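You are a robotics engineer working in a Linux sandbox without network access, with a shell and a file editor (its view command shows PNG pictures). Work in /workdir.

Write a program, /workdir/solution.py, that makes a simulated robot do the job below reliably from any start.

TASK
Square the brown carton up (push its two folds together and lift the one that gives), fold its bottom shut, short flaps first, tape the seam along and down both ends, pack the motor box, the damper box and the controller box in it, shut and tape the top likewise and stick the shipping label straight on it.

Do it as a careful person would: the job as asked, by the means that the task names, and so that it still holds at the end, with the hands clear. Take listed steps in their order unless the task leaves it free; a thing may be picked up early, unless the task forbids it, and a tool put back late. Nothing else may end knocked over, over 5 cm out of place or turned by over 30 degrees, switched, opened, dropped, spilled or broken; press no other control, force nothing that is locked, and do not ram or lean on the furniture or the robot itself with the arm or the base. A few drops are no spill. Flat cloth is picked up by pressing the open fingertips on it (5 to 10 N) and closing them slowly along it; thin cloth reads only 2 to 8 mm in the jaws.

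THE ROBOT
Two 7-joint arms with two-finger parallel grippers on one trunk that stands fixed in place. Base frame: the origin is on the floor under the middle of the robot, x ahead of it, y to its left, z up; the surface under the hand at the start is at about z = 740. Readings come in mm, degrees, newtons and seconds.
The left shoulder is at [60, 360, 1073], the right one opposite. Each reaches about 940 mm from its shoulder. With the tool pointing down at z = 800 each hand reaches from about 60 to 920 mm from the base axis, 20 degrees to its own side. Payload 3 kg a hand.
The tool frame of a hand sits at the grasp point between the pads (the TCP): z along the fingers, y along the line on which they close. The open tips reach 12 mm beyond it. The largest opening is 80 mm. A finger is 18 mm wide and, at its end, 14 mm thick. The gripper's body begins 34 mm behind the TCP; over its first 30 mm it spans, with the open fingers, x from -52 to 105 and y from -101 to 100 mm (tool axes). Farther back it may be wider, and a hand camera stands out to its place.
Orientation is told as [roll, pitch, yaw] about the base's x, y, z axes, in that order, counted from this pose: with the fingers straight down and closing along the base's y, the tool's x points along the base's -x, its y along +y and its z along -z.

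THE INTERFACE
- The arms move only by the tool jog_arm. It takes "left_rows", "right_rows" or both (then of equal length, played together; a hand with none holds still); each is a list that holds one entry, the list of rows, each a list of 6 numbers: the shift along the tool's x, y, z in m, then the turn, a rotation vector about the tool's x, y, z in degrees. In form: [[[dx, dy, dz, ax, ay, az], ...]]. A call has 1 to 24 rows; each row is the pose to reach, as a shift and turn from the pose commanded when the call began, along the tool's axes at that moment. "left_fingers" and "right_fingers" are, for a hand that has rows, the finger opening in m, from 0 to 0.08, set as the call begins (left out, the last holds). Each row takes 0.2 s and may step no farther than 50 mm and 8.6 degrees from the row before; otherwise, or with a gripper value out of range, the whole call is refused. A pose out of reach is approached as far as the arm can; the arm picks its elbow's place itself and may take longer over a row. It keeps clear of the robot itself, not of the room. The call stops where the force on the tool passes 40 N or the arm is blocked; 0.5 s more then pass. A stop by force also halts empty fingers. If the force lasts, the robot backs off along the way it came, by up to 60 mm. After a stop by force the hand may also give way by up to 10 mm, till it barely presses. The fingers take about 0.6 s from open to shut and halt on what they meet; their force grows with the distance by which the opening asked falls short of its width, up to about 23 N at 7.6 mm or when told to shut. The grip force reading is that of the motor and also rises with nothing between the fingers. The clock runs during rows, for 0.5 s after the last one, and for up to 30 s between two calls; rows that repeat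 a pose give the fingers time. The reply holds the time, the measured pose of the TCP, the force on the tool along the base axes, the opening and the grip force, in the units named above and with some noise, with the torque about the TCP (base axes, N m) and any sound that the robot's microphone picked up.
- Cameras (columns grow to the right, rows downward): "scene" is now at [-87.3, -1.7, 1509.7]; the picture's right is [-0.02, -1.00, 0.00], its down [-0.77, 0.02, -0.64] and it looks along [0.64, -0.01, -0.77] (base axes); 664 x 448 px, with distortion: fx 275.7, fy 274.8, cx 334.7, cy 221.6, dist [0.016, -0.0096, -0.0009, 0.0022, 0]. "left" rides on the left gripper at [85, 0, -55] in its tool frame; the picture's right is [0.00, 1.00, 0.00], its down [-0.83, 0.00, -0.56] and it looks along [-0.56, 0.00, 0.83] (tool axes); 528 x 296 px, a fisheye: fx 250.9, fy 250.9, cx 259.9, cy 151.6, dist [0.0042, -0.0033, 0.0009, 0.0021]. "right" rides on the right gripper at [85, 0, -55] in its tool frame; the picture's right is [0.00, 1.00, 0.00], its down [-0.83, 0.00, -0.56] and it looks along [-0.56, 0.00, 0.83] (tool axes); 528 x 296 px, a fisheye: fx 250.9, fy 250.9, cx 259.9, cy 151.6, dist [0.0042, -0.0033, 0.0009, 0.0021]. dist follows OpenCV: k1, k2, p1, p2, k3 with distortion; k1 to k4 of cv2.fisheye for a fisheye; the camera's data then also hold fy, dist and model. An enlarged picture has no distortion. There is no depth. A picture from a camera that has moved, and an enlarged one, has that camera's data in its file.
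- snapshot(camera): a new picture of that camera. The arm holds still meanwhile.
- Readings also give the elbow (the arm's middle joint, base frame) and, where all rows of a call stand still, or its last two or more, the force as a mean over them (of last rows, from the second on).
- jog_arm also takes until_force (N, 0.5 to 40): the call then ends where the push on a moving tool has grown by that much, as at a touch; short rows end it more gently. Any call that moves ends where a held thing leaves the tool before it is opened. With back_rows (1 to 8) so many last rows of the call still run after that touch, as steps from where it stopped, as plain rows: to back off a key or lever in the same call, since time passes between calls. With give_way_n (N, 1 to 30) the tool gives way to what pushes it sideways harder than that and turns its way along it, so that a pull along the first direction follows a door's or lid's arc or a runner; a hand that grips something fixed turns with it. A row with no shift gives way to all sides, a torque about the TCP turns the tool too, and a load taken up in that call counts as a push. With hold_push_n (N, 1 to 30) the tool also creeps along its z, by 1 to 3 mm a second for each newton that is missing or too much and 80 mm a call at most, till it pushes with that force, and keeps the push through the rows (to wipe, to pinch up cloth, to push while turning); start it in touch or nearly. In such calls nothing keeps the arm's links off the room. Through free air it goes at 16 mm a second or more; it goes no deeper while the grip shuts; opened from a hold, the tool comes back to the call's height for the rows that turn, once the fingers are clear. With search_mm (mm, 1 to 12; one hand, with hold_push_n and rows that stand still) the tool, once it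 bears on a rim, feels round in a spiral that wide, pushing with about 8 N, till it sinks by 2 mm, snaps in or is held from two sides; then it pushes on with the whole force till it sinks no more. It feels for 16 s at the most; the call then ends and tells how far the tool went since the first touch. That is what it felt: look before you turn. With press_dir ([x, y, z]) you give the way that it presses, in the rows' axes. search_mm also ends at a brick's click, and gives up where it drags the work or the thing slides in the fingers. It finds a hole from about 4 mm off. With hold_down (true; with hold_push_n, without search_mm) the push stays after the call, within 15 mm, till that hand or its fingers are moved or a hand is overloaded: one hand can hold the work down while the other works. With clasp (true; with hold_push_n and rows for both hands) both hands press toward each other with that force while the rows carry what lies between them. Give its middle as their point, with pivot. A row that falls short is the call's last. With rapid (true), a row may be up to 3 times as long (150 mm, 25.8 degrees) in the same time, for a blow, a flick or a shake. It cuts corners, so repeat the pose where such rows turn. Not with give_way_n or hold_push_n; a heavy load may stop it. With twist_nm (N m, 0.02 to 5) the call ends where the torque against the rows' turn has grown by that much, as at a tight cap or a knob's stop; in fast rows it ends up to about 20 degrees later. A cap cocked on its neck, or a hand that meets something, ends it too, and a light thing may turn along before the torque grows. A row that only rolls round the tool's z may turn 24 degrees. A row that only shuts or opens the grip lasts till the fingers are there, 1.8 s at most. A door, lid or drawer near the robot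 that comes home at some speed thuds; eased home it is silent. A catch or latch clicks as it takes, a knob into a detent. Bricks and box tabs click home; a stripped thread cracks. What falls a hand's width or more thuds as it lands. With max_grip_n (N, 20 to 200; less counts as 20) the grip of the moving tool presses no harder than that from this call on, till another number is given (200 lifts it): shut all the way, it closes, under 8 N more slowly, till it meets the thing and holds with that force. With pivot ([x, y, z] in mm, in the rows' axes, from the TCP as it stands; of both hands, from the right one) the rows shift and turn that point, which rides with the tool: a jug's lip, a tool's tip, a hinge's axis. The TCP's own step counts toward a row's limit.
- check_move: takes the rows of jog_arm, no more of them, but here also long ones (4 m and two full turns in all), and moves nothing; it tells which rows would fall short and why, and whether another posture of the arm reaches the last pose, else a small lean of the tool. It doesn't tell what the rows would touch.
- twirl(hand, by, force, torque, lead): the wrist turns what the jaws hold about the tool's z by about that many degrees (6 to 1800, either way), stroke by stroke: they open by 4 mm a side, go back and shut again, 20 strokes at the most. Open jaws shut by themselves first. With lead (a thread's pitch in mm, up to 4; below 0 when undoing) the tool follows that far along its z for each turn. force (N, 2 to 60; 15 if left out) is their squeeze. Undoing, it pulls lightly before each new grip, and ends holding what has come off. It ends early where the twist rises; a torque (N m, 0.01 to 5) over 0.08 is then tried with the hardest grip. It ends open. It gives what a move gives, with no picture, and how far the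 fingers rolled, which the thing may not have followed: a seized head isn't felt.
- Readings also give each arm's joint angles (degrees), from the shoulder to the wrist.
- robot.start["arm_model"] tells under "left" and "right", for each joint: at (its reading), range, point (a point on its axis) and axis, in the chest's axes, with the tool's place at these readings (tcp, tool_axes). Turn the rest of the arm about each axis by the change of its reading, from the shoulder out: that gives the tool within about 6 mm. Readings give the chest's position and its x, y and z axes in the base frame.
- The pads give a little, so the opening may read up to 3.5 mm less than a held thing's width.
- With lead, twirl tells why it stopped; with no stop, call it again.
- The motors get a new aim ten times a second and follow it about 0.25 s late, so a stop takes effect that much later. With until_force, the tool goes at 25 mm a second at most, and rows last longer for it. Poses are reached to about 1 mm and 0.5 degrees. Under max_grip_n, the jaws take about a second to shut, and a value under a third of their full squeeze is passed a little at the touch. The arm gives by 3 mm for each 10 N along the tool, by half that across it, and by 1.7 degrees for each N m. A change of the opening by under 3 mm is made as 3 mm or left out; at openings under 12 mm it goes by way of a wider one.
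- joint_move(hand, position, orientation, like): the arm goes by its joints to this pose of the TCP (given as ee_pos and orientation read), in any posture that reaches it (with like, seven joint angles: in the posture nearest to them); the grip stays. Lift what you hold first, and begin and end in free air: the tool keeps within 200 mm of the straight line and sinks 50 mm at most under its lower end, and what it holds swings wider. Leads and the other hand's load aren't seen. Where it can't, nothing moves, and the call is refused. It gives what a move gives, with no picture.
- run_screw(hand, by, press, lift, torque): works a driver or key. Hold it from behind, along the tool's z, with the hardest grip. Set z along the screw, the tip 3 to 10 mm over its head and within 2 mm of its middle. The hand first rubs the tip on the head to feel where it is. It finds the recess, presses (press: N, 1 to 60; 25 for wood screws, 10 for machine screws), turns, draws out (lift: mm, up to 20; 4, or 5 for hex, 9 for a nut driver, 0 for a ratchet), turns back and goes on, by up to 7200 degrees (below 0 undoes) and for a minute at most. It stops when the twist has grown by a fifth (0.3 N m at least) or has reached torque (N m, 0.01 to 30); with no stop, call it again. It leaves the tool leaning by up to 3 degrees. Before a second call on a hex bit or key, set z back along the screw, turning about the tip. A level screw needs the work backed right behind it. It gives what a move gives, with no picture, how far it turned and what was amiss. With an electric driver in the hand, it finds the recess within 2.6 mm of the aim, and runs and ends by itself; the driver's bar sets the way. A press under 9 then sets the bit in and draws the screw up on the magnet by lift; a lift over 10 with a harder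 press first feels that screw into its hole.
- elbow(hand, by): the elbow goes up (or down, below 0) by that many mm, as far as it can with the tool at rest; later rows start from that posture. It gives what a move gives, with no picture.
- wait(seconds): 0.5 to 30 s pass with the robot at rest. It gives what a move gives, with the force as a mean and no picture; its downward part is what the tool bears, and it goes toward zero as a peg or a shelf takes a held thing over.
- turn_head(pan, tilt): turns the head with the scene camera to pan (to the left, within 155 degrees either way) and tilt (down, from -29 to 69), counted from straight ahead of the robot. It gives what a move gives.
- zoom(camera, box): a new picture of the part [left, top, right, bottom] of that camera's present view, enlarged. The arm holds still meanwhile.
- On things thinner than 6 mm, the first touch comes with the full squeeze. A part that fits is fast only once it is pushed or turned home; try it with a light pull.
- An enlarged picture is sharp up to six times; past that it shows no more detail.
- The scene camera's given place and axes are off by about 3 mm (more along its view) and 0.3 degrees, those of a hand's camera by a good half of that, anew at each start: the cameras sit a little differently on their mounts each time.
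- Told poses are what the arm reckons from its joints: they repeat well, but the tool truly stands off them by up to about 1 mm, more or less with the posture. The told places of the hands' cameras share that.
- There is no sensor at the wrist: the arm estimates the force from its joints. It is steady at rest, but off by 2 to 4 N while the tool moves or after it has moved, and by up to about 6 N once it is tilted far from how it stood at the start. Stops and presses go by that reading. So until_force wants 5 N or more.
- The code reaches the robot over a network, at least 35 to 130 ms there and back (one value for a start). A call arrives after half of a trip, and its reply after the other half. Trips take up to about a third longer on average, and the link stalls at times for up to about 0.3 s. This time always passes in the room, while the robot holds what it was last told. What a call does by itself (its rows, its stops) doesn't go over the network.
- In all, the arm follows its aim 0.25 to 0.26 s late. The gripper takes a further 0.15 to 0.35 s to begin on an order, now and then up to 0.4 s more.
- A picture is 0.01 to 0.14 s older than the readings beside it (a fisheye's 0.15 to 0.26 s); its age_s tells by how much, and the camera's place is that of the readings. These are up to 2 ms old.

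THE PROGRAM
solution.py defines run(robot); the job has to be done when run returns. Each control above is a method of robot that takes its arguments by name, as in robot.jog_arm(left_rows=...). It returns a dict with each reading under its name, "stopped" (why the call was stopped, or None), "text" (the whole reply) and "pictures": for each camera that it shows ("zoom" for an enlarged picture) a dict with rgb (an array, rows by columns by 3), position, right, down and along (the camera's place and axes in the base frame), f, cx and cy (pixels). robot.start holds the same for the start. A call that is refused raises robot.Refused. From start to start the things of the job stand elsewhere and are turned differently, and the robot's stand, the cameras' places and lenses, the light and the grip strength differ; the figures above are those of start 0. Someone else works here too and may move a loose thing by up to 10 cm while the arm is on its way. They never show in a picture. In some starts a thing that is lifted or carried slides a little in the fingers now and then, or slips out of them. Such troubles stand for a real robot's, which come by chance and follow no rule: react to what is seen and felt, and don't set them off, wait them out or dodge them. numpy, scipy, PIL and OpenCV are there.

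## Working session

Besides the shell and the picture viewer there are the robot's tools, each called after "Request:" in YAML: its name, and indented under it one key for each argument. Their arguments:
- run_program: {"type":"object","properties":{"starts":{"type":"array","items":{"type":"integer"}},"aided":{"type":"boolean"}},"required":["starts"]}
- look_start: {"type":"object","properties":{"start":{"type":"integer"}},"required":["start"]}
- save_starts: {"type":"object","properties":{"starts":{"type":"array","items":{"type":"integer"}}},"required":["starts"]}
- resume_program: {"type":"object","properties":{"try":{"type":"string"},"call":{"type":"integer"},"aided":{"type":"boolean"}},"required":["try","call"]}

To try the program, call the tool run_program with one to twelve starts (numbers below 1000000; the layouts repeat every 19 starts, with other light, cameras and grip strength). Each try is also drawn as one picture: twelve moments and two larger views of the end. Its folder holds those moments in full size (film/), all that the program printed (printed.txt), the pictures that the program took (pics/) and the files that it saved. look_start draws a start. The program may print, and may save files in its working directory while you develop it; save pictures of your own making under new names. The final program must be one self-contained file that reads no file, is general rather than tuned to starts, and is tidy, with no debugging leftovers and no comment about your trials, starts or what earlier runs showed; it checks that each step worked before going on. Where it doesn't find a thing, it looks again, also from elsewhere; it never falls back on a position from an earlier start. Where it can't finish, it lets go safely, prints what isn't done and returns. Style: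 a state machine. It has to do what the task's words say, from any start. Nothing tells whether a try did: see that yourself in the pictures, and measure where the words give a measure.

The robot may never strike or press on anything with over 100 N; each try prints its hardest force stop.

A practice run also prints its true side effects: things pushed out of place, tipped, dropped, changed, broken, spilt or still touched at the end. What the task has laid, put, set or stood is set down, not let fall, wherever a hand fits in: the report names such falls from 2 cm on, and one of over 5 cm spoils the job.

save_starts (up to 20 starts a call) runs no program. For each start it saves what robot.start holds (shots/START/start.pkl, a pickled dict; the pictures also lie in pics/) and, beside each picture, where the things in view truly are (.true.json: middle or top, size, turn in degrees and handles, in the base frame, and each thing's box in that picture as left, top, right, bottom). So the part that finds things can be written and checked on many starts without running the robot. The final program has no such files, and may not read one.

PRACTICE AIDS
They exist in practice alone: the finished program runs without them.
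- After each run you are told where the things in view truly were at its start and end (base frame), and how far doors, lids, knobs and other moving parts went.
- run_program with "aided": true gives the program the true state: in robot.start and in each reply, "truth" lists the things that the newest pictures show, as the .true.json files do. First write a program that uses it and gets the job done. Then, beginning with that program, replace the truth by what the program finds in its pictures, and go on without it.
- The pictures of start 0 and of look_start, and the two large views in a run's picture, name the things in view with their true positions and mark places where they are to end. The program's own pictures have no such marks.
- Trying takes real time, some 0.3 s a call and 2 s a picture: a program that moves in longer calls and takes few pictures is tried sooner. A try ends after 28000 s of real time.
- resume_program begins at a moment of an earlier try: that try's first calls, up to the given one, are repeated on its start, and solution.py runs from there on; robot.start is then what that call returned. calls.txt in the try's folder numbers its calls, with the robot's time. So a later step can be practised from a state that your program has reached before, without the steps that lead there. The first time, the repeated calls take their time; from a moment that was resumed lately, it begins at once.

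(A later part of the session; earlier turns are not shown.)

Request:
resume_program:
  try: "042_start5"
  call: 134
  aided: true

```text
start 5: the program ran to its end; ended at 305 s after 18 calls; force stops 0; side effects: ship carton back bottom is still touched; ship gun is still touched; picture: runs/043_start5/film.png
truly, at the start (base frame, mm): brown carton middle [605.0, -264.0, 742.0], turned -85.0 degrees; motor box middle [489.0, -48.0, 765.0], turned 121.0 degrees; brown carton inside top [561.0, -268.0, 818.0], turned -85.0 degrees; damper box middle [478.0, 47.0, 757.0], turned 40.0 degrees; controller box middle [583.0, 98.0, 755.0], turned 84.0 degrees; shipping label middle [697.0, -33.0, 815.0], turned -106.0 degrees; brown carton back bottom flap middle [529.0, -421.0, 751.0], turned to 0.0 degrees (shut 90.0, open 0.0); brown carton back wall middle [618.0, -414.0, 751.0], turned to 178.0 degrees (shut 90.0, open 0.0); brown carton front bottom flap middle [517.0, -272.0, 742.0], turned to 0.0 degrees (shut 90.0, open 0.0); landing cloth middle [545.0, 239.0, 760.0], its own corners [[571.0, 339.0, 741.0], [606.0, 260.0, 756.0], [576.0, 188.0, 782.0], [428.0, 276.0, 741.0]], 23% lying open; brown carton left bottom flap middle [518.0, -236.0, 748.0], turned to 0.0 degrees (shut 90.0, open 0.0); brown carton back top flap middle [706.0, -406.0, 751.0], turned to 0.0 degrees (shut 90.0, open 0.0); brown carton left wall middle [603.0, -229.0, 748.0], turned to 2.0 degrees (shut 90.0, open 0.0); brown carton front top flap middle [694.0, -257.0, 742.0], turned to 0.0 degrees (shut 90.0, open 0.0); label feeder middle [723.0, -40.0, 777.0], turned -106.0 degrees; brown carton left top flap middle [687.0, -222.0, 748.0], turned to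 0.0 degrees (shut 90.0, open 0.0)
truly, at the end (base frame, mm): brown carton middle [602.0, -310.0, 866.0], turned 18.0 degrees; motor box middle [489.0, -48.0, 765.0], turned 121.0 degrees; brown carton inside top [578.0, -237.0, 911.0], turned 18.0 degrees; damper box middle [478.0, 47.0, 757.0], turned 40.0 degrees; controller box middle [583.0, 98.0, 755.0], turned 84.0 degrees; shipping label middle [694.0, -22.0, 815.0], turned -112.0 degrees; brown carton back bottom flap middle [570.0, -199.0, 917.0], turned to 90.3 degrees (shut 90.0, open 0.0); red tape gun middle [413.0, -443.0, 1166.0], turned 17.0 degrees; brown carton back wall middle [558.0, -162.0, 866.0], turned to 91.5 degrees (shut 90.0, open 0.0); brown carton front bottom flap middle [590.0, -273.0, 917.0], turned to 90.2 degrees (shut 90.0, open 0.0); brown carton left bottom flap middle [510.0, -260.0, 913.0], turned to 90.0 degrees (shut 90.0, open 0.0); brown carton back top flap middle [558.0, -163.0, 778.0], turned to 1.3 degrees (shut 90.0, open 0.0); brown carton left wall middle [474.0, -270.0, 866.0], turned to 88.5 degrees (shut 90.0, open 0.0); brown carton left top flap middle [475.0, -270.0, 782.0], turned to 1.4 degrees (shut 90.0, open 0.0); label feeder middle [718.0, -31.0, 777.0], turned -112.0 degrees; carton leaflet middle [936.0, -311.0, 873.0], turned -89.0 degrees
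truly, parts that move: brown carton back bottom flap turns from 90 (shut) to 0 (open) degrees: 0 at the start, 0 to 90.3 on the way, 90.3 at the end; brown carton back wall turns from 90 (shut) to 0 (open) degrees: 178 at the start, 91.5 to 178 on the way, 91.5 at the end; brown carton front bottom flap turns from 90 (shut) to 0 (open) degrees: 0 at the start, 0 to 90.3 on the way, 90.2 at the end; brown carton left bottom flap turns from 90 (shut) to 0 (open) degrees: 0 at the start, 0 to 90 on the way, 90 at the end; brown carton back top flap turns from 90 (shut) to 0 (open) degrees: 0 at the start, 0 to 2.4 on the way, 1.3 at the end; brown carton left wall turns from 90 (shut) to 0 (open) degrees: 2 at the start, 2 to 88.5 on the way, 88.5 at the end; brown carton front top flap turns from 90 (shut) to 0 (open) degrees: 0 at the start, 0 to 0 on the way, 0 at the end; brown carton left top flap turns from 90 (shut) to 0 (open) degrees: 0 at the start, 0 to 1.4 on the way, 1.4 at the end
NOTE ['heard: rip, rip']
down F [-6.6 -3.1 -5.6] roller [-122.8    0.8  -57.4] w 22.1
(-128, -55, 50) F [-0.7 -2.4 -7.1] roller [-129.1   -0.1  -55.2] w 22.1
(-128, -65, 48) F [-1.8 -1.1 -4.5] roller [-128.6    1.2  -65.1] w 22.1
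(-128, -75, 46) F [-1.8 -1.9 -6.3] roller [-128.7    0.6  -75.1] w 22.1
(-128, -85, 44) F [-2.8 -2.1 -5.1] roller [-128.9    0.5  -84.4] w 22.1
(-128, -85, 41) F [-11.7  -1.2  -2.5] roller [-132.9    0.6  -84.7] w 22.1
(-128, -85, 38) F [-19.7  -2.5   1.9] roller [-135.9    0.4  -84.1] w 21.8
(-140, -85, 38) F [-1.2 -2.  -7.3] roller [-141.    -0.1  -84.3] w 21.8
(-160, -85, 30) F [-2.1 -2.6 -6.9] roller [-160.7    0.2  -84.6] w 21.8
(-190, -85, 20) F [-1.9 -2.2 -7.6] roller [-189.6   -0.5  -84.3] w 21.8
NOTE ['heard: snap']
(-220, -85, 10) F [-0.8 -2.3 -6.6] roller [-219.8    0.8  -84.5] w 21.8
```

```bash
cd /workdir; ls; cat dev/lib0.py; ls runs | tail -5
```

```text
dev
pics
runs
shots
solution.py
start0
tmp
import numpy as np, cv2, json
from scipy.spatial.transform import Rotation as Rot
from PIL import Image
R0 = np.diag([-1.0, 1.0, -1.0])
def rpy2R(o): return Rot.from_euler('xyz', o, degrees=True).as_matrix() @ R0
def R2rpy(R): return Rot.from_matrix(R @ R0).as_euler('xyz', degrees=True)
def unit(v): v=np.asarray(v,float); return v/np.linalg.norm(v)
def frame(z, y):
    z=unit(z); y=np.asarray(y,float); y=unit(y-z*(y@z)); return np.column_stack([np.cross(y,z),y,z])
def rot(axis,deg): return Rot.from_rotvec(unit(axis)*np.radians(deg)).as_matrix()
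class Bot:
    def __init__(s, robot):
        s.robot=robot; s.r=robot.start if 'left_ee_pos' in robot.start else robot.wait(seconds=0.5)
        s.cmd={h:s.pose(h) for h in ('left','right')}
    def pose(s,h): return np.array(s.r[h+'_ee_pos'],float), rpy2R(s.r[h+'_orientation'])
    def force(s,h): return np.array(s.r[h+'_wrist_force'],float)
    def interp(s,a,b,step=40,ang=7):
        rv=Rot.from_matrix(a[1].T@b[1]).as_rotvec()
        n=max(1,int(np.ceil(max(np.linalg.norm(b[0]-a[0])/step,np.degrees(np.linalg.norm(rv))/ang))))
        return n,rv
    def play(s,paths,fingers=None,**kw):
        n=max(len(p) for p in paths.values())
        for k in range(0,n,24):
            a=dict(kw)
            ends={}
            for h,p in paths.items():
                p=list(p)+[p[-1]]*(n-len(p))
                p0,R=s.cmd[h]
                a[h+'_rows']=[[list(map(float,R.T@(q-p0)/1000))+list(map(float,np.degrees(Rot.from_matrix(R.T@Q).as_rotvec()))) for q,Q in p[k:k+24]]]
                ends[h]=p[k:k+24][-1]
                if fingers and h in fingers and k==0: a[h+'_fingers']=fingers[h]/1000
            s.r=s.robot.jog_arm(**a)
            short=[l for l in s.r['text'].split('\n') if 'reach' in l or 'short' in l]
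            if short: print('SHORT',short)
            extra=[l for l in s.r['text'].split('\n') if not l.startswith(('clock','left_','right_','chest','head','left joints','right joints','stops so far')) and l not in short]
            if extra and not s.r['stopped']: print('NOTE',extra)
            if s.r['stopped'] or short:
                print('STOP',s.r['stopped'])
                for h in paths: s.cmd[h]=s.pose(h)
                if 'until_force' not in kw: s.show(); J(s); st(s); raise SystemExit
                return s.r
            for h in paths: s.cmd[h]=ends[h]
        return s.r
    def move(s,left=None,right=None,step=40,ang=7,fingers=None,**kw):
        T={h:t for h,t in (('left',left),('right',right)) if t is not None}
        T={h:(np.array(t[0],float), s.cmd[h][1] if t[1] is None else t[1]) for h,t in T.items()}
        n=max(s.interp(s.cmd[h],T[h],step,ang)[0] for h in T)
        paths={}
        for h in T:
            a=s.cmd[h]; rv=s.interp(a,T[h])[1]
            paths[h]=[(a[0]+(T[h][0]-a[0])*k/n, a[1]@Rot.from_rotvec(rv*k/n).as_matrix()) for k in range(1,n+1)]
        return s.play(paths,fingers,**kw)
    def show(s,tag=''):
        r=s.r
        print(tag,'t',r['clock'],*[f"| {h[0]} {r[h+'_ee_pos']} {r[h+'_orientation']} F{r[h+'_wrist_force']} w{r[h+'_grip_width']}" for h in('left','right')], r['stopped'] or '')
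    def save(s,p,name):
        Image.fromarray(p['rgb']).save(name+'.png')
        json.dump({k:(v.tolist() if hasattr(v,'tolist') else v) for k,v in p.items() if k!='rgb'},open(name+'.json','w'))
    def zoom(s,cam,box,name):
        r=s.robot.zoom(camera=cam,box=[int(x) for x in box]); s.save(r['pictures']['zoom'],name); return r
    def snap(s,cam,name):
        r=s.robot.snapshot(camera=cam); s.save(r['pictures'][cam],name); return r
    def look(s,h,cam_pos,target,up):
        """put the hand camera at cam_pos looking at the target; `up` ~ tool +x"""
        al=unit(np.array(target,float)-cam_pos); u=unit(np.array(up,float)-al*(np.array(up,float)@al))
        C=np.column_stack([np.cross(-u,al),-u,al])
        Ct=np.column_stack([[0,1,0],unit([-.827,0,-.562]),unit([-.562,0,.827])])
        R=C@Ct.T
        return np.array(cam_pos,float)-R@np.array([85,0,-55.]),R
def thing(r,name):
    for t in r.get('truth',[]):
        if t['name']==name: return t
def carton_state(b,cam='scene'):
    r=b.robot.snapshot(camera=cam)
    s=[]
    for t in r.get('truth',[]):
        if t['name']=='brown carton': s.append(f"C{t['centre']} yaw{t['yaw']} tilt{t['tilt']}")
        elif 'now' in t: s.append(f"{t['name'][13:]}={t['now']}")
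    print('   STATE','; '.join(sorted(s)))
    return r
Z=np.array([0,0,1.])
def wall(b,cam='scene'):
    r=b.robot.snapshot(camera=cam)
    c=thing(r,'brown carton'); w=thing(r,'brown carton back wall'); l=thing(r,'brown carton left wall')
    print('    ',c and (c['centre'],c['yaw'],c['tilt']), w and (w['now'],w['pivot']), l and l['now'])
    return r
X=np.array([1.,0,0]); Y=np.array([0,1.,0])
def scene_zoom(b,P,half,name):
    c=b.robot.start['pictures']['scene']; d=np.array(P)-c['position']; z=d@c['along']
    x=c['f']*(d@c['right'])/z+c['cx']; y=c['f']*(d@c['down'])/z+c['cy']; h=c['f']*half/z
    return b.zoom('scene',(max(0,x-1.48*h),max(0,y-h),min(663,x+1.48*h),min(447,y+h)),name)
ROLL=np.array([-(141.5+42),-50+18,0])
def gp(pr,psi):
    x=Z*np.cos(np.radians(psi))-X*np.sin(np.radians(psi))
    Q=np.column_stack([x,np.cross(Y,x),Y]); return np.array(pr,float)-Q@ROLL,Q
def hand_zoom(b,h,P,half,name):
    p,R=b.pose(h); d=R.T@(np.array(P,float)-p)-[85,0,-55]
    x,y,z=d[1],d@[-.827,0,-.562],d@[-.562,0,.827]; r=np.hypot(x,y)+1e-9; t=np.arctan2(r,z)
    cx=260+251*t*x/r; cy=151+251*t*y/r; k=251*half/np.linalg.norm(d)
    return b.zoom(h,(max(0,cx-k),max(0,cy-k),min(527,cx+k),min(295,cy+k)),name)
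def go(b,left=None,right=None,step=40,ang=7,fingers=None,**kw):
    W={h:list(w) for h,w in (('left',left),('right',right)) if w is not None}
    n=max(len(w) for w in W.values()); paths={h:[] for h in W}; cur={h:b.cmd[h] for h in W}
    for i in range(n):
        T={h:W[h][min(i,len(W[h])-1)] for h in W}
        T={h:(np.array(t[0],float),cur[h][1] if t[1] is None else t[1]) for h,t in T.items()}
        m=max(b.interp(cur[h],T[h],step,ang)[0] for h in W)
        for h in W:
            a=cur[h]; rv=b.interp(a,T[h])[1]
            paths[h]+=[(a[0]+(T[h][0]-a[0])*k/m,a[1]@Rot.from_rotvec(rv*k/m).as_matrix()) for k in range(1,m+1)]
        cur=T
    return b.play(paths,fingers,**kw)
def sd(a): return np.sin(np.radians(a))
def cd(a): return np.cos(np.radians(a))
def at(P,R,off): return np.array(P,float)-R@np.array(off,float),R
def FF(b,tag=''):
    print(tag,'t',b.r['clock'],'FL',b.r['left_wrist_force'],'FR',b.r['right_wrist_force'])
def st(b,tag='',cam='scene'):
    r=b.robot.snapshot(camera=cam); s=[]
    for t in r.get('truth',[]):
        if t['name']=='brown carton': s.append(f"C{[int(x) for x in t['centre']]} yaw{t['yaw']:.0f} tilt{t['tilt']}")
        elif 'now' in t and 'carton' in t['name']: s.append(''.join(w[0] if w!='bottom' else 'B' for w in t['name'][13:].split())+f"={t['now']:.0f}")
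    print(tag,'FL',b.r['left_wrist_force'],'FR',b.r['right_wrist_force'],' '.join(sorted(s)))
    return r
def sz(b,P,half,name):
    c=b.robot.snapshot(camera='scene')['pictures']['scene']; d=np.array(P)-c['position']; z=d@c['along']
    x=c['f']*(d@c['right'])/z+c['cx']; y=c['f']*(d@c['down'])/z+c['cy']; h=c['f']*half/z
    return b.zoom('scene',(max(0,x-1.48*h),max(0,y-h),min(663,x+1.48*h),min(447,y+h)),name)
def claspR(n,d,beta=45):
    z=-(n*cd(beta)+d*sd(beta)); x=n*sd(beta)-d*cd(beta)
    return np.column_stack([x,np.cross(z,x),z])
def J(b): print('   J',np.round(b.r['left_joint angles']).astype(int).tolist(),np.round(b.r['right_joint angles']).astype(int).tolist())
def flip(b,M,n,half,grip,z1,M1,a0=62,lift=185,w=60):
    """M carton centre, n left normal, grip=(toward robot, up) offset"""
    f=np.cross(n,Z)
    def hands(Mc,a,gap):
        Q=rot(n,a); d=Q@(Z*cd(a0)-f*sd(a0)); g=Mc+Q@(-f*grip[0]+Z*grip[1])
        return [at(g+s*n*(half+gap),claspR(s*n,d),[-9,0,12]) for s in (1,-1)]
    def run(W,**k): return go(b,left=[x[0] for x in W],right=[x[1] for x in W],**k)
    run([hands(M+150*Z,0,40),hands(M+40*Z,0,25),hands(M,0,15)],fingers={'left':w,'right':w}); J(b)
    run([hands(M,0,-3.5)],step=4); st(b,'clasp')
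    up=np.array([M[0],M[1],740+lift]); up1=np.array([M1[0],M1[1],740+lift])
    run([hands(up,0,-3.5)]+[hands(up+(up1-up)*a/90,a,-3.5) for a in range(10,91,10)],step=25,ang=6); st(b,'turned'); J(b)
    E=np.array([M1[0],M1[1],z1])
    run([hands(E+8*Z,90,-3.5)],step=20); run([hands(E,90,-3.5)],step=4); st(b,'down')
    run([hands(E,90,12)],step=5); run([hands(E+30*Z,90,40),hands(E+150*Z,50,60)]); st(b,'free')
def axes(a): W=rot(Z,a); return W@X,W@Y,W
def carry(b,M0,a0,M1,a1,lift=8):
    e,n,W=axes(a0); g=M0+75*n+55*Z-25*e; R=W@R0
    go(b,left=[(g+60*Z,R)],fingers={'left':40}); go(b,left=[(g,R)],step=15); go(b,left=[(g,R)],fingers={'left':0})
    off=R.T@(M0-g); Q=rot(Z,a1)@R0
    go(b,left=[at(M0+lift*Z,R,off),at(M1+lift*Z,Q,off),at(M1,Q,off)],step=10,ang=4)
    p,R=b.cmd['left']; go(b,left=[(p,R)],fingers={'left':40}); go(b,left=[(p+50*Z,R),(p+90*Z-80*X+40*Y,R)]); st(b,'free')
def longs(b,M,a):
    e,n,W=axes(a)
    def F(s,x,z): return at(M+s*n*(75+x)+z*Z,claspR(s*n,Z,55),[-7.8,0,10.8])
    def both(W,**k): go(b,left=[F(1,*w) for w in W],right=[F(-1,*w) for w in W],**k)
    A=lambda a,r:(-r*sd(a)+2*cd(a),r*cd(a)+2*sd(a))
    both([(60,170),(20,62)],fingers={'left':60,'right':60})
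    both([A(a,r) for a,r in ((0,58),(10,58),(20,58),(35,58),(50,52),(70,42),(86,38))],step=5); st(b,88)
    both([A(60,45),A(30,55),(20,62),(60,170)],step=20); st(b,'rel')
def take_gun(b,G,yaw):
    gx,gy,_=axes(yaw); RG=frame(-Z,gy); q=np.array([*G,769.])-42*gx-18*gy
    go(b,right=[(q+300*Z,RG),(q+40*Z,RG)],fingers={'right':50})
    go(b,right=[(q,RG)],step=15); go(b,right=[(q,RG)],fingers={'right':0}); go(b,right=[(q+200*Z,RG)],step=20)
def put_gun(b,G,yaw):
    gx,gy,_=axes(yaw); RG=frame(-Z,gy); q=np.array([*G,769.])-42*gx-18*gy
    go(b,right=[(q+250*Z,RG),(q+20*Z,RG)],step=30,ang=5); go(b,right=[(q+Z,RG)],step=6); go(b,right=[(q+Z,RG)]*2,fingers={'right':60}); go(b,right=[(q+250*Z,RG)])
039_start5
040_start5
041_start5
042_start5
043_start5
```

```bash
cd /workdir; cat dev/t.py; cat dev/dry.py; cat dev/ik.py; cat tmp/ortho.py; cat tmp/mm.py
```

```text
def run(robot):
    np.set_printoptions(suppress=True)
    b=Bot(robot)
    M=np.array([578.5,-235.5,917.]); a=17; e,n,W=axes(a)
    def G(x,z,psi=0):
        p,Q=gp([x,0,z],psi); return M+W@p,W@Q
    def rd(tag):
        f=W.T@b.force('right'); p,R=b.pose('right'); q=W.T@(p+R@ROLL-M)
        print(tag,'F',f.round(1),'roller',q.round(1),'w',b.r['right_grip_width'])
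    b.cmd['right']=G(-119,-14,50)
    go(b,right=[G(-118,-55,53)],step=5); rd('down')
    for w in ((-128,-55,50),(-128,-65,48),(-128,-75,46),(-128,-85,44),(-128,-85,41),(-128,-85,38),(-140,-85,38),(-160,-85,30),(-190,-85,20),(-220,-85,10),(-250,-85,0)):
        go(b,right=[G(*w)],step=4,ang=3); rd(w)
        if 'snap' in b.r['text']: break
    go(b,right=[G(-190,-50,40)],step=8); sz(b,M-90*e-30*Z,130,'a')
    go(b,right=[G(-190,100,30)],step=20); p,R=b.cmd['right']; go(b,right=[(p-150*n,R)]); sz(b,M-90*e-30*Z,130,'b')
import sys,pickle,importlib.util,numpy as np
sys.path.insert(0,'/workdir/dev')
from lib0 import rpy2R,R2rpy,Rot,R0
import ik
def box(x,y,z,n=3): return [(a,b,c) for a in np.linspace(*x,2) for b in np.linspace(*y,n) for c in np.linspace(*z,2)]
HAND=np.array(box((-20,20),(-101,101),(-34,-70),9)+box((-30,30),(-90,90),(-70,-100),7)+box((-52,-30),(-13,13),(-45,-85),2)+[(x,y,z) for y in(-14,14) for x,z in((75,-58),(95,-45),(110,-65),(88,-80))]+[(48*np.cos(a),48*np.sin(a),z) for a in np.arange(0,6.28,.785) for z in(-110,-160,-210,-260)])
class Fake:
    class Refused(Exception): pass
    def __init__(s,start,left=None,right=None):
        s.start=pickle.load(open(f'/workdir/shots/{start}/start.pkl','rb')); s.n=0
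        s.P={h:(np.array(s.start[h+'_ee_pos']),rpy2R(s.start[h+'_orientation'])) for h in('left','right')}; s.w={'left':80,'right':80}
    def rd(s):
        r={'clock':0,'stopped':None,'text':'clock','truth':[],'pictures':s.start['pictures']}
        for h,(p,R) in s.P.items():
            r.update({h+'_ee_pos':list(p),h+'_orientation':list(R2rpy(R)),h+'_wrist_force':[0,0,0],h+'_moment':[0,0,0],h+'_grip_width':s.w[h],h+'_joint angles':[0]*7,h+'_elbow':[0]*3})
        return r
    def jog_arm(s,**k):
        s.n+=1
        import traceback; ln=[f.lineno for f in traceback.extract_stack() if f.filename.endswith('t.py')]
        QS={}
        for h in('left','right'):
            if h+'_rows' not in k: QS[h]=[ik.best(h,*s.P[h])[1]]*24
            else:
                p,R=s.P[h]; ms=[];zs=[]
                for r in k[h+'_rows'][0]:
                    q=p+R@np.array(r[:3])*1000; Q=R@Rot.from_rotvec(np.radians(r[3:])).as_matrix()
                    ms.append(ik.best(h,q,Q)); zs.append((HAND@Q.T+q)[:,2].min())
                QS[h]=[m[1] for m in ms]
                s.P[h]=(q,Q); i=int(np.argmin([m[0] for m in ms]))
                if ms[i][0]<18 or min(zs)<765: print(f'DRY line {ln} {h} margin {ms[i][0]:.0f} row {i+1}/{len(ms)} {ms[i][1]} sw {ms[i][2]} zmin {min(zs):.0f}')
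        G=[(ik.gap(a,c),i) for i,(a,c) in enumerate(zip(QS['left'],QS['right'])) if a and c]
        if G and min(G)[0][0]<105: print(f'DRY line {ln} gap',min(G))
        return s.rd()
    def snapshot(s,**k): return s.rd()
    def wait(s,**k): return s.rd()
    def zoom(s,**k): return {'pictures':{'zoom':s.start['pictures']['scene']}}
if __name__=='__main__':
    g={}; exec(compile(open('/workdir/dev/lib0.py').read(),'lib0','exec'),g)
    for k in('st','FF','J','sz','hand_zoom'): g[k]=lambda *a,**k:{'truth':[]}
    g['Bot'].show=g['Bot'].snap=lambda *a,**k:None
    exec(compile(open('/workdir/dev/t.py').read(),'t.py','exec'),g); g['run'](Fake(int(sys.argv[1])))
import numpy as np
LIM=np.array([[-164,164],[-99,99],[-164,164],[6,174],[-164,164],[-33,179],[-209,119.]])
def Rz(a):
    c,s,o=np.cos(a),np.sin(a),np.zeros_like(a); return np.moveaxis(np.array([[c,-s,o],[s,c,o],[o,o,o+1]]),[0,1],[-2,-1])
def Ry(a):
    c,s,o=np.cos(a),np.sin(a),np.zeros_like(a); return np.moveaxis(np.array([[c,o,s],[o,o+1,o],[-s,o,c]]),[0,1],[-2,-1])
MIR=np.diag([1,-1,1.]); SH=np.array([60,-360,1073.])
def wrap(a): return (a+np.pi)%(2*np.pi)-np.pi
def sols(h,p,R,dq=1.5):
    if h=='left': p=MIR@p; R=MIR@R@MIR
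    q7=np.radians(np.arange(-209,119,dq)); R6=R@Rz(-q7); W=p-R6@np.array([-88,0,207.]); D=SH-W; d=np.linalg.norm(D,axis=1)
    a,b=np.hypot(82.5,316),np.hypot(82.5,384)
    with np.errstate(invalid='ignore'):
        q4=np.arccos((d*d-a*a-b*b)/(2*a*b))+np.arctan2(82.5,316)+np.arctan2(82.5,384)
        s4=Ry(-q4)@np.array([-82.5,0,-316])-np.array([-82.5,0,384]); s6=np.einsum('nji,nj->ni',R6,D)
        out=[]
        for sg in (1,-1):
            q6=wrap(np.arctan2(-s6[:,0],s6[:,2])+sg*np.arccos(s4[:,2]/np.hypot(s6[:,0],s6[:,2])))
            t=np.einsum('nij,nj->ni',Ry(q6),s6); q5=wrap(np.arctan2(s4[:,1],s4[:,0])-np.arctan2(t[:,1],t[:,0]))
            R3=R6@Ry(-q6)@Rz(-q5)@Ry(-q4); E=SH+R3@np.array([82.5,0,316])
            for s2 in (1,-1):
                q2=s2*np.arccos(R3[:,2,2]); q1=np.arctan2(s2*R3[:,1,2],s2*R3[:,0,2]); q3=np.arctan2(s2*R3[:,2,1],-s2*R3[:,2,0])
                out.append(np.column_stack([np.degrees(np.column_stack([q1,q2,q3,q4,q5,q6,q7])),E,W]))
    o=np.vstack(out); o=o[~np.isnan(o).any(1)]
    m=np.minimum(o[:,:7]-LIM[:,0],LIM[:,1]-o[:,:7]); m[:,3]=np.minimum(m[:,3],(o[:,3]-27)*.7)
    ax=o[:,10:13]-SH; ax/=np.linalg.norm(ax,axis=1)[:,None]; e=o[:,7:10]-SH; e-=ax*(e*ax).sum(1)[:,None]
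    up=np.array([0,0,1.])-ax*ax[:,2:3]; side=np.cross(ax,up); sw=np.degrees(np.arctan2((e*side).sum(1),(e*up).sum(1)))
    return o,m.min(1),sw   # sw>0: elbow outward
def best(h,p,R,swr=(-35,70),j5=140):
    o,m,sw=sols(h,np.array(p,float),R)
    if not len(o): return -99,None,None
    k=(sw>swr[0])&(sw<swr[1])&(np.abs(o[:,4])<j5)&(np.abs(o[:,0])<110)
    if not k.any(): return -98,None,None
    sc=np.where(k,np.minimum(m,40)-0.1*np.abs(sw),-999); i=sc.argmax()
    return m[i],np.round(o[i,:7]).astype(int).tolist(),round(sw[i])
def rep(h,W,tag='',v=False):
    r=[best(h,*w) for w in W]
    print(tag,h[0],' '.join(f'{x[0]:.0f}/{x[2]}' for x in r))
    if v:
        for x in r: print('      ',x[1])
def _R(ax,a):
    a=np.radians(np.array([a],float)); return (Rz(a) if ax=='z' else Ry(a))[0]
def fk(h,q):
    """q in right-arm convention (as best() gives). link points"""
    R3=_R('z',q[0])@_R('y',q[1])@_R('z',q[2]); E=SH+R3@np.array([82.5,0,316]); U=SH+R3@np.array([0,0,250.])
    R4=R3@_R('y',q[3]); F=E+R4@np.array([-82.5,0,100]); W=E+R4@np.array([-82.5,0,384])
    R6=R4@_R('z',q[4])@_R('y',q[5]); A=W+R6@np.array([-88,0,-30]); B=W+R6@np.array([-88,0,100]); T=W+R6@np.array([-88,0,207]); R=R6@_R('z',q[6])
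    H1=T+R@np.array([0,75,-65]); H2=T+R@np.array([0,-75,-65]); C=T+R@np.array([90,0,-62])
    P=dict(S=SH,U=U,E=E,F=F,W=W,A=A,B=B,T=T,H1=H1,H2=H2,C=C)
    return {k:(MIR@v if h=='left' else v) for k,v in P.items()}
CAPS=[('S','U',65),('U','E',65),('E','F',65),('F','W',60),('W','A',50),('A','B',48),('H1','H2',33),('B','T',15),('B','C',18)]
def segd(a,b,c,d):
    t=np.linspace(0,1,12)[:,None]; return np.linalg.norm((a+(b-a)*t)[:,None]-(c+(d-c)*t)[None],axis=2).min()
def gap(ql,qr):
    L,R=fk('left',ql),fk('right',qr)
    return min((round(segd(L[a],L[b],R[c],R[d])-r-s),a+b,c+d) for a,b,r in CAPS for c,d,s in CAPS)
def mirq(q): return [-q[0],q[1],-q[2],q[3],-q[4],q[5],-q[6]]
import sys,json,numpy as np,cv2
def proj(c,P):
    d=np.asarray(P,float)-np.array(c['position'])
    x,y,z=d@np.array(c['right']),d@np.array(c['down']),d@np.array(c['along'])
    m=c.get('model')
    if m=='fisheye':
        r=np.hypot(x,y)+1e-9; t=np.arctan2(r,z); k=c['dist']
        s=t*(1+k[0]*t**2+k[1]*t**4+k[2]*t**6+k[3]*t**8)/r; a,b=x*s,y*s
    else:
        a,b=x/z,y/z
        if m:
            k1,k2,p1,p2,k3=c['dist']; r2=a*a+b*b; s=1+k1*r2+k2*r2*r2+k3*r2**3
            a,b=a*s+2*p1*a*b+p2*(r2+2*a*a), b*s+p1*(r2+2*b*b)+2*p2*a*b
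    return np.stack([c['f']*a+c['cx'],c.get('fy',c['f'])*b+c['cy']],-1)
def ortho(name,O,ex,ey,xr,yr,sc=3,st=10):
    c=json.load(open(name+'.json')); im=cv2.imread(name+'.png')
    xs=np.arange(xr[0],xr[1],1/sc); ys=np.arange(yr[1],yr[0],-1/sc)
    X,Y=np.meshgrid(xs,ys)
    P=np.array(O,float)+X[...,None]*np.array(ex,float)+Y[...,None]*np.array(ey,float)
    q=proj(c,P).astype(np.float32)
    o=cv2.remap(im,q[...,0],q[...,1],cv2.INTER_CUBIC); g=o.copy()
    for x in range(int(np.ceil(xr[0]/st)*st),xr[1],st):
        px=int(round((x-xr[0])*sc)); cv2.line(g,(px,0),(px,g.shape[0]),(0,255,0) if x%(5*st) else (255,0,0),1)
        if x%(2*st)==0: cv2.putText(o,str(x),(px+1,10),0,.35,(255,255,255)); cv2.putText(g,str(x),(px+1,10),0,.35,(255,255,255))
    for y in range(int(np.ceil(yr[0]/st)*st),yr[1],st):
        py=int(round((yr[1]-y)*sc)); cv2.line(g,(0,py),(g.shape[1],py),(0,255,0) if y%(5*st) else (255,0,0),1)
        if y%(2*st)==0: cv2.putText(o,str(y),(0,py-1),0,.35,(255,255,255)); cv2.putText(g,str(y),(0,py-1),0,.35,(255,255,255))
    return cv2.addWeighted(o,.65,g,.35,0)
import sys
from PIL import Image, ImageDraw
out=sys.argv[1]; cols=int(sys.argv[2]); fs=sys.argv[3:]
ims=[Image.open(f).convert('RGB') for f in fs]
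w=max(i.width for i in ims); h=max(i.height for i in ims)
rows=(len(ims)+cols-1)//cols
M=Image.new('RGB',(w*cols,h*rows))
for k,i in enumerate(ims):
    ImageDraw.Draw(i).text((3,3),fs[k].split('/')[-1],fill=(255,0,255))
    M.paste(i,((k%cols)*w,(k//cols)*h))
if M.width>1600: M=M.resize((1600,int(M.height*1600/M.width)),Image.LANCZOS)
M.save(out)
```

```bash
cd /workdir; ls runs/043_start5 runs/043_start5/pics | head -40; python tmp/mm.py tmp/o.png 2 runs/043_start5/a.png runs/043_start5/b.png; for i in 016 017 027 033 039 042; do echo "== $i"; sed -n '/^def run/,$p' runs/${i}_start5/solution.py; done
```

```text
runs/043_start5:
a.json
a.png
b.json
b.png
calls.txt
film
film.png
pics
printed.txt
solution.py

runs/043_start5/pics:
189_scene.json
189_scene.png
190_zoom.json
190_zoom.png
193_scene.json
193_scene.png
194_zoom.json
194_zoom.png
== 016
def run(robot):
    b=Bot(robot)
    c=thing(robot.start,'brown carton'); C=np.array([*c['centre'][:2],740.]); u=np.array([cd(c['yaw']),sd(c['yaw']),0]); v=np.cross(Z,u)
    P=lambda a,z,w=0: C+a*u+z*Z+w*v
    def L(a,t,z=1.5):
        R=frame(-Z*cd(t)+u*sd(t),v); return at(P(a,z+18*sd(t)),R,[-9,0,12])
    def Rr(a,z,t=10):
        R=frame(-Z*cd(t)-u*sd(t),-u); return at(P(a,z),R,[0,-40,12])
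    go(b,left=[L(-122,0,150),L(-122,0,20)],right=[Rr(275,150),Rr(275,20)],fingers={'left':60,'right':80})
    go(b,left=[L(-122,0),L(-111,0)],right=[Rr(275,3.5),Rr(262,3.5)],step=8); st(b,'touch')
    go(b,right=[Rr(232,3.5)],step=4); st(b,'push')
    def arc(th,pre,dz): return Rr(110+150*cd(th)-pre,3.5+150*sd(th)-5+dz-0)
    go(b,right=[arc(*a) for a in ((6,28,-3),(10,24,-2),(15,16,0),(20,12,0),(30,8,0))],step=6); st(b,30)
    go(b,left=[L(-113,10),L(-114,22)],right=[arc(45,4,-2),arc(60,0,-4)],step=10); st(b,60)
    go(b,right=[arc(70,-2,-6),arc(78,-3,-8)],step=6); st(b,78)
    go(b,left=[L(-140,22,10),L(-200,10,150)]); st(b,'left away')
    def top(th,t,pr=3):
        R=frame(-Z*cd(t)-u*sd(t),-u); return at(P(110+150*cd(th)+3-80*cd(10),7+150*sd(th)-pr),R,[0,40,12])
    go(b,right=[top(85,10),top(90,8)],step=6); st(b,90)
    go(b,right=[top(100,0),top(110,-5)],step=6); st(b,110)
    go(b,right=[top(120,-5),top(130,-5)],step=6); st(b,130)
    go(b,right=[top(140,-5)],step=6); st(b,140)
    go(b,right=[top(a,-5,1) for a in (130,120,110,100)],step=6); st(b,100)
    p,R=b.cmd['right']; go(b,right=[(p+60*Z,R)],step=10); st(b,'rel')
    b.r=robot.wait(seconds=5); st(b,'later')
== 017
def run(robot):
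    b=Bot(robot)
    c=dict(centre=[602,-263],yaw=-84.5); C=np.array([*c['centre'][:2],740.]); u=np.array([cd(c['yaw']),sd(c['yaw']),0]); v=np.cross(Z,u)
    P=lambda a,z,w=0: C+a*u+z*Z+w*v
    def L(a,t,z=1.5):
        R=frame(-Z*cd(t)+u*sd(t),v); return at(P(a,z+18*sd(t)),R,[-9,0,12])
    def Rr(a,z,t=10):
        R=frame(-Z*cd(t)-u*sd(t),-u); return at(P(a,z),R,[0,-40,12])
    go(b,left=[L(-125,22,20),L(-160,22,100),L(-230,10,200)]); st(b,'left away')
    def top(th,t,pr=3):
        R=frame(-Z*cd(t)-u*sd(t),-u); return at(P(110+150*cd(th)+3-80*cd(10),7+150*sd(th)-pr),R,[0,40,12])
    go(b,right=[top(85,10),top(90,8)],step=6); st(b,90)
    go(b,right=[top(100,0),top(110,-5)],step=6); st(b,110)
    go(b,right=[top(120,-5),top(130,-5)],step=6); st(b,130)
    go(b,right=[top(140,-5)],step=6); st(b,140)
    go(b,right=[top(a,-5,1) for a in (130,120,110,100)],step=6); st(b,100)
    p,R=b.cmd['right']; go(b,right=[(p+60*Z,R)],step=10); st(b,'rel')
    b.r=robot.wait(seconds=5); st(b,'later')
== 027
def run(robot):
    b=Bot(robot)
    C=np.array([593,-278,740.]); u=np.array([cd(-89),sd(-89),0]); v=np.cross(Z,u)
    P=lambda a,z,w=0: C+a*u+z*Z+w*v
    go(b,right=[([500,-560,1100],R0)])
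    RH=frame(v,Z); RV=frame(-Z,v)
    g=P(16.5,154.4,-105)
    go(b,left=[(P(-150,260,-150),RV),(P(-50,200,-170),frame(v-Z,v)),(g-50*v,RH)],fingers={'left':40}); J(b)
    go(b,left=[(g,RH)],step=15); go(b,left=[(g,RH)],fingers={'left':0}); st(b,'pinch')
    mid=RH.T@(P(8,78,0)-g)
    go(b,left=[at(P(8,170,0),RH,mid)],step=20); st(b,'up')
    E=np.array([530,-225,740.])
    T0=b.cmd['left'][0]; T1=at(E+185*Z,R0,mid)[0]
    W=[]
    for a in range(10,91,10):
        R=rot(Z,a*.99)@rot(u,-a)@RH; T=T0+(T1-T0)*a/90; T[2]=740+185-(R@mid)[2]; W.append((T,R))
    go(b,left=W+[at(E+150*Z,R0,mid)],step=30); r=st(b,'hang'); J(b)
    go(b,left=[at(E+127*Z,R0,mid)],step=5); st(b,'down')
    p,R=b.cmd['left']; go(b,left=[(p,R)],fingers={'left':40}); go(b,left=[(p+80*Z,R),([450,50,1100],R)]); r=st(b,'free')
    print([(t['name'][13:],t.get('centre')) for t in r['truth'] if 'carton' in t['name'] and 'flap' not in t['name']])
== 033
def run(robot):
    b=Bot(robot)
    M=np.array([535,-252,913.]); e=np.array([cd(-36),sd(-36),0])
    def F(s,a,r,t=15,gap=0):
        n=s*e; R=frame(-Z*cd(t)-n*sd(t),-n); k=7.75+gap
        return at(M+n*(110-r*sd(a)+k*cd(a))+Z*(r*cd(a)+k*sd(a)),R,[0,47,6])
    def both(W,**k): go(b,left=[F(-1,*w) for w in W],right=[F(1,*w) for w in W],**k)
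    both([(40,60),(60,60),(80,60),(90,57,20),(100,52,25)],step=6); st(b,100)
    both([(105,40,20),(115,32)],step=5); st(b,115)
    both([(135,30,10),(150,30,8)],step=5); st(b,150)
    both([(165,30,5)],step=4); st(b,165); sz(b,M,200,'a')
    both([(135,30,10),(120,30),(90,30),(45,45),(0,80,15,20)],step=10); st(b,'rel')
    both([(0,160,15,30)]); st(b,'end'); sz(b,M,200,'b')
== 039
def run(robot):
    b=Bot(robot)
    M=np.array([578,-240,917.]); a=17; e,n,W=axes(a)
    d=W@np.array([cd(140),sd(140),0]); L=lambda z: at(M-65*e+z*Z,claspR(d,Z,55),[7.3,0,11.3])
    go(b,left=[L(140),L(70)],fingers={'left':76}); go(b,left=[L(-2)],step=6); st(b,'hold'); J(b)
    def G(x,z,psi=0):
        p,Q=gp([x,0,z],psi); return M+W@p,W@Q
    p,R=b.cmd['right']
    go(b,right=[(p+100*Z,R),G(150,70)],step=30,ang=5); go(b,right=[G(135,-45)],step=20); J(b)
    go(b,right=[G(120,-45)],step=3); st(b,'wall')
    go(b,right=[G(120,0)]+[G(110+10*cd(a),2+10*sd(a)) for a in (20,40,60,80)]+[G(100,12),G(55,11)],step=5); st(b,'mid')
    F=lambda y,z: at(M+30*e+n*y+z*Z,claspR(n,Z,55),[7.3,0,11.3])
    go(b,left=[L(30),F(120,60),F(64,20)],fingers={'left':60}); go(b,left=[F(64,-3)],step=4); st(b,'hold'); J(b)
    go(b,right=[G(-100,11,48)],step=6,ang=3); st(b,'end'); J(b)
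    go(b,right=[G(-110-10*sd(a),2+10*cd(a),48) for a in (0,20,40,60,80)]+[G(-120,0,48)],step=4); st(b,'edge')
    go(b,right=[G(-120,-45,48)],step=5); st(b,'down'); sz(b,M-80*e,160,'b'); J(b)
    for psi in (42,36,30,24):
        bl=lambda q: 26*cd(q)-11.5*sd(q)
        go(b,right=[G(-109.5-max(10.5,bl(psi)),-45,psi)],step=3,ang=3); FF(b,psi)
    go(b,right=[G(-160,-30,20)],step=5); st(b,'off'); sz(b,M-80*e,160,'c')
== 042
def run(robot):
    np.set_printoptions(suppress=True)
    b=Bot(robot)
    M=np.array([578.5,-235.5,917.]); a=17; e,n,W=axes(a)
    d=W@np.array([cd(140),sd(140),0]); L=lambda z: at(np.array([578,-240,917.])-65*e+z*Z,claspR(d,Z,55),[7.3,0,11.3])
    b.cmd['left']=L(-2); go(b,left=[L(-4)])
    def G(x,z,psi=0):
        p,Q=gp([x,0,z],psi); return M+W@p,W@Q
    def rd(tag):
        f=W.T@b.force('right'); p,R=b.pose('right'); q=W.T@(p+R@ROLL-M)
        print(tag,'F',f.round(1),'roller',q.round(1),'w',b.r['right_grip_width'])
    go(b,right=[G(135,-65)],step=10)
    go(b,right=[G(120,-65)],step=4); rd('wall')
    go(b,right=[G(120,-2)],step=5); rd('up')
    go(b,right=[G(118,6),G(114,10),G(105,9)],step=3); rd('edge')
    go(b,right=[G(55,9)],step=5); rd('top')
    F=lambda y,z: at(M+30*e+n*y+z*Z,claspR(n,Z,55),[7.3,0,11.3])
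    go(b,left=[L(30),F(120,60),F(64,20)],fingers={'left':60}); go(b,left=[F(64,-5)],step=4)
    go(b,right=[G(0,8,24),G(-70,7,50),G(-112,7,50)],step=6,ang=3); rd(50)
    go(b,right=[G(-121,7,50),G(-126,2,50),G(-127,-6,50),G(-123,-10,50),G(-119,-14,50)],step=3); rd('edge')
    go(b,right=[G(-119,-70,50)],step=5); rd('down')
    for psi in (44,40,36,32):
        go(b,right=[G(-119,-70,psi)],step=3,ang=3); rd(psi)
    go(b,right=[G(-165,-50,32)],step=5); st(b,'off')
    p,R=b.cmd['right']; q,Q=b.cmd['left']
    go(b,right=[(p+120*Z-60*n,R)],left=[(q+100*Z+60*n,Q)],step=20)
    put_gun(b,[603,-654],11)
    go(b,left=[([450,150,1150],rot(Z,-60)@R0)]); st(b,'clear')
    sz(b,M-30*Z,130,'a')
```

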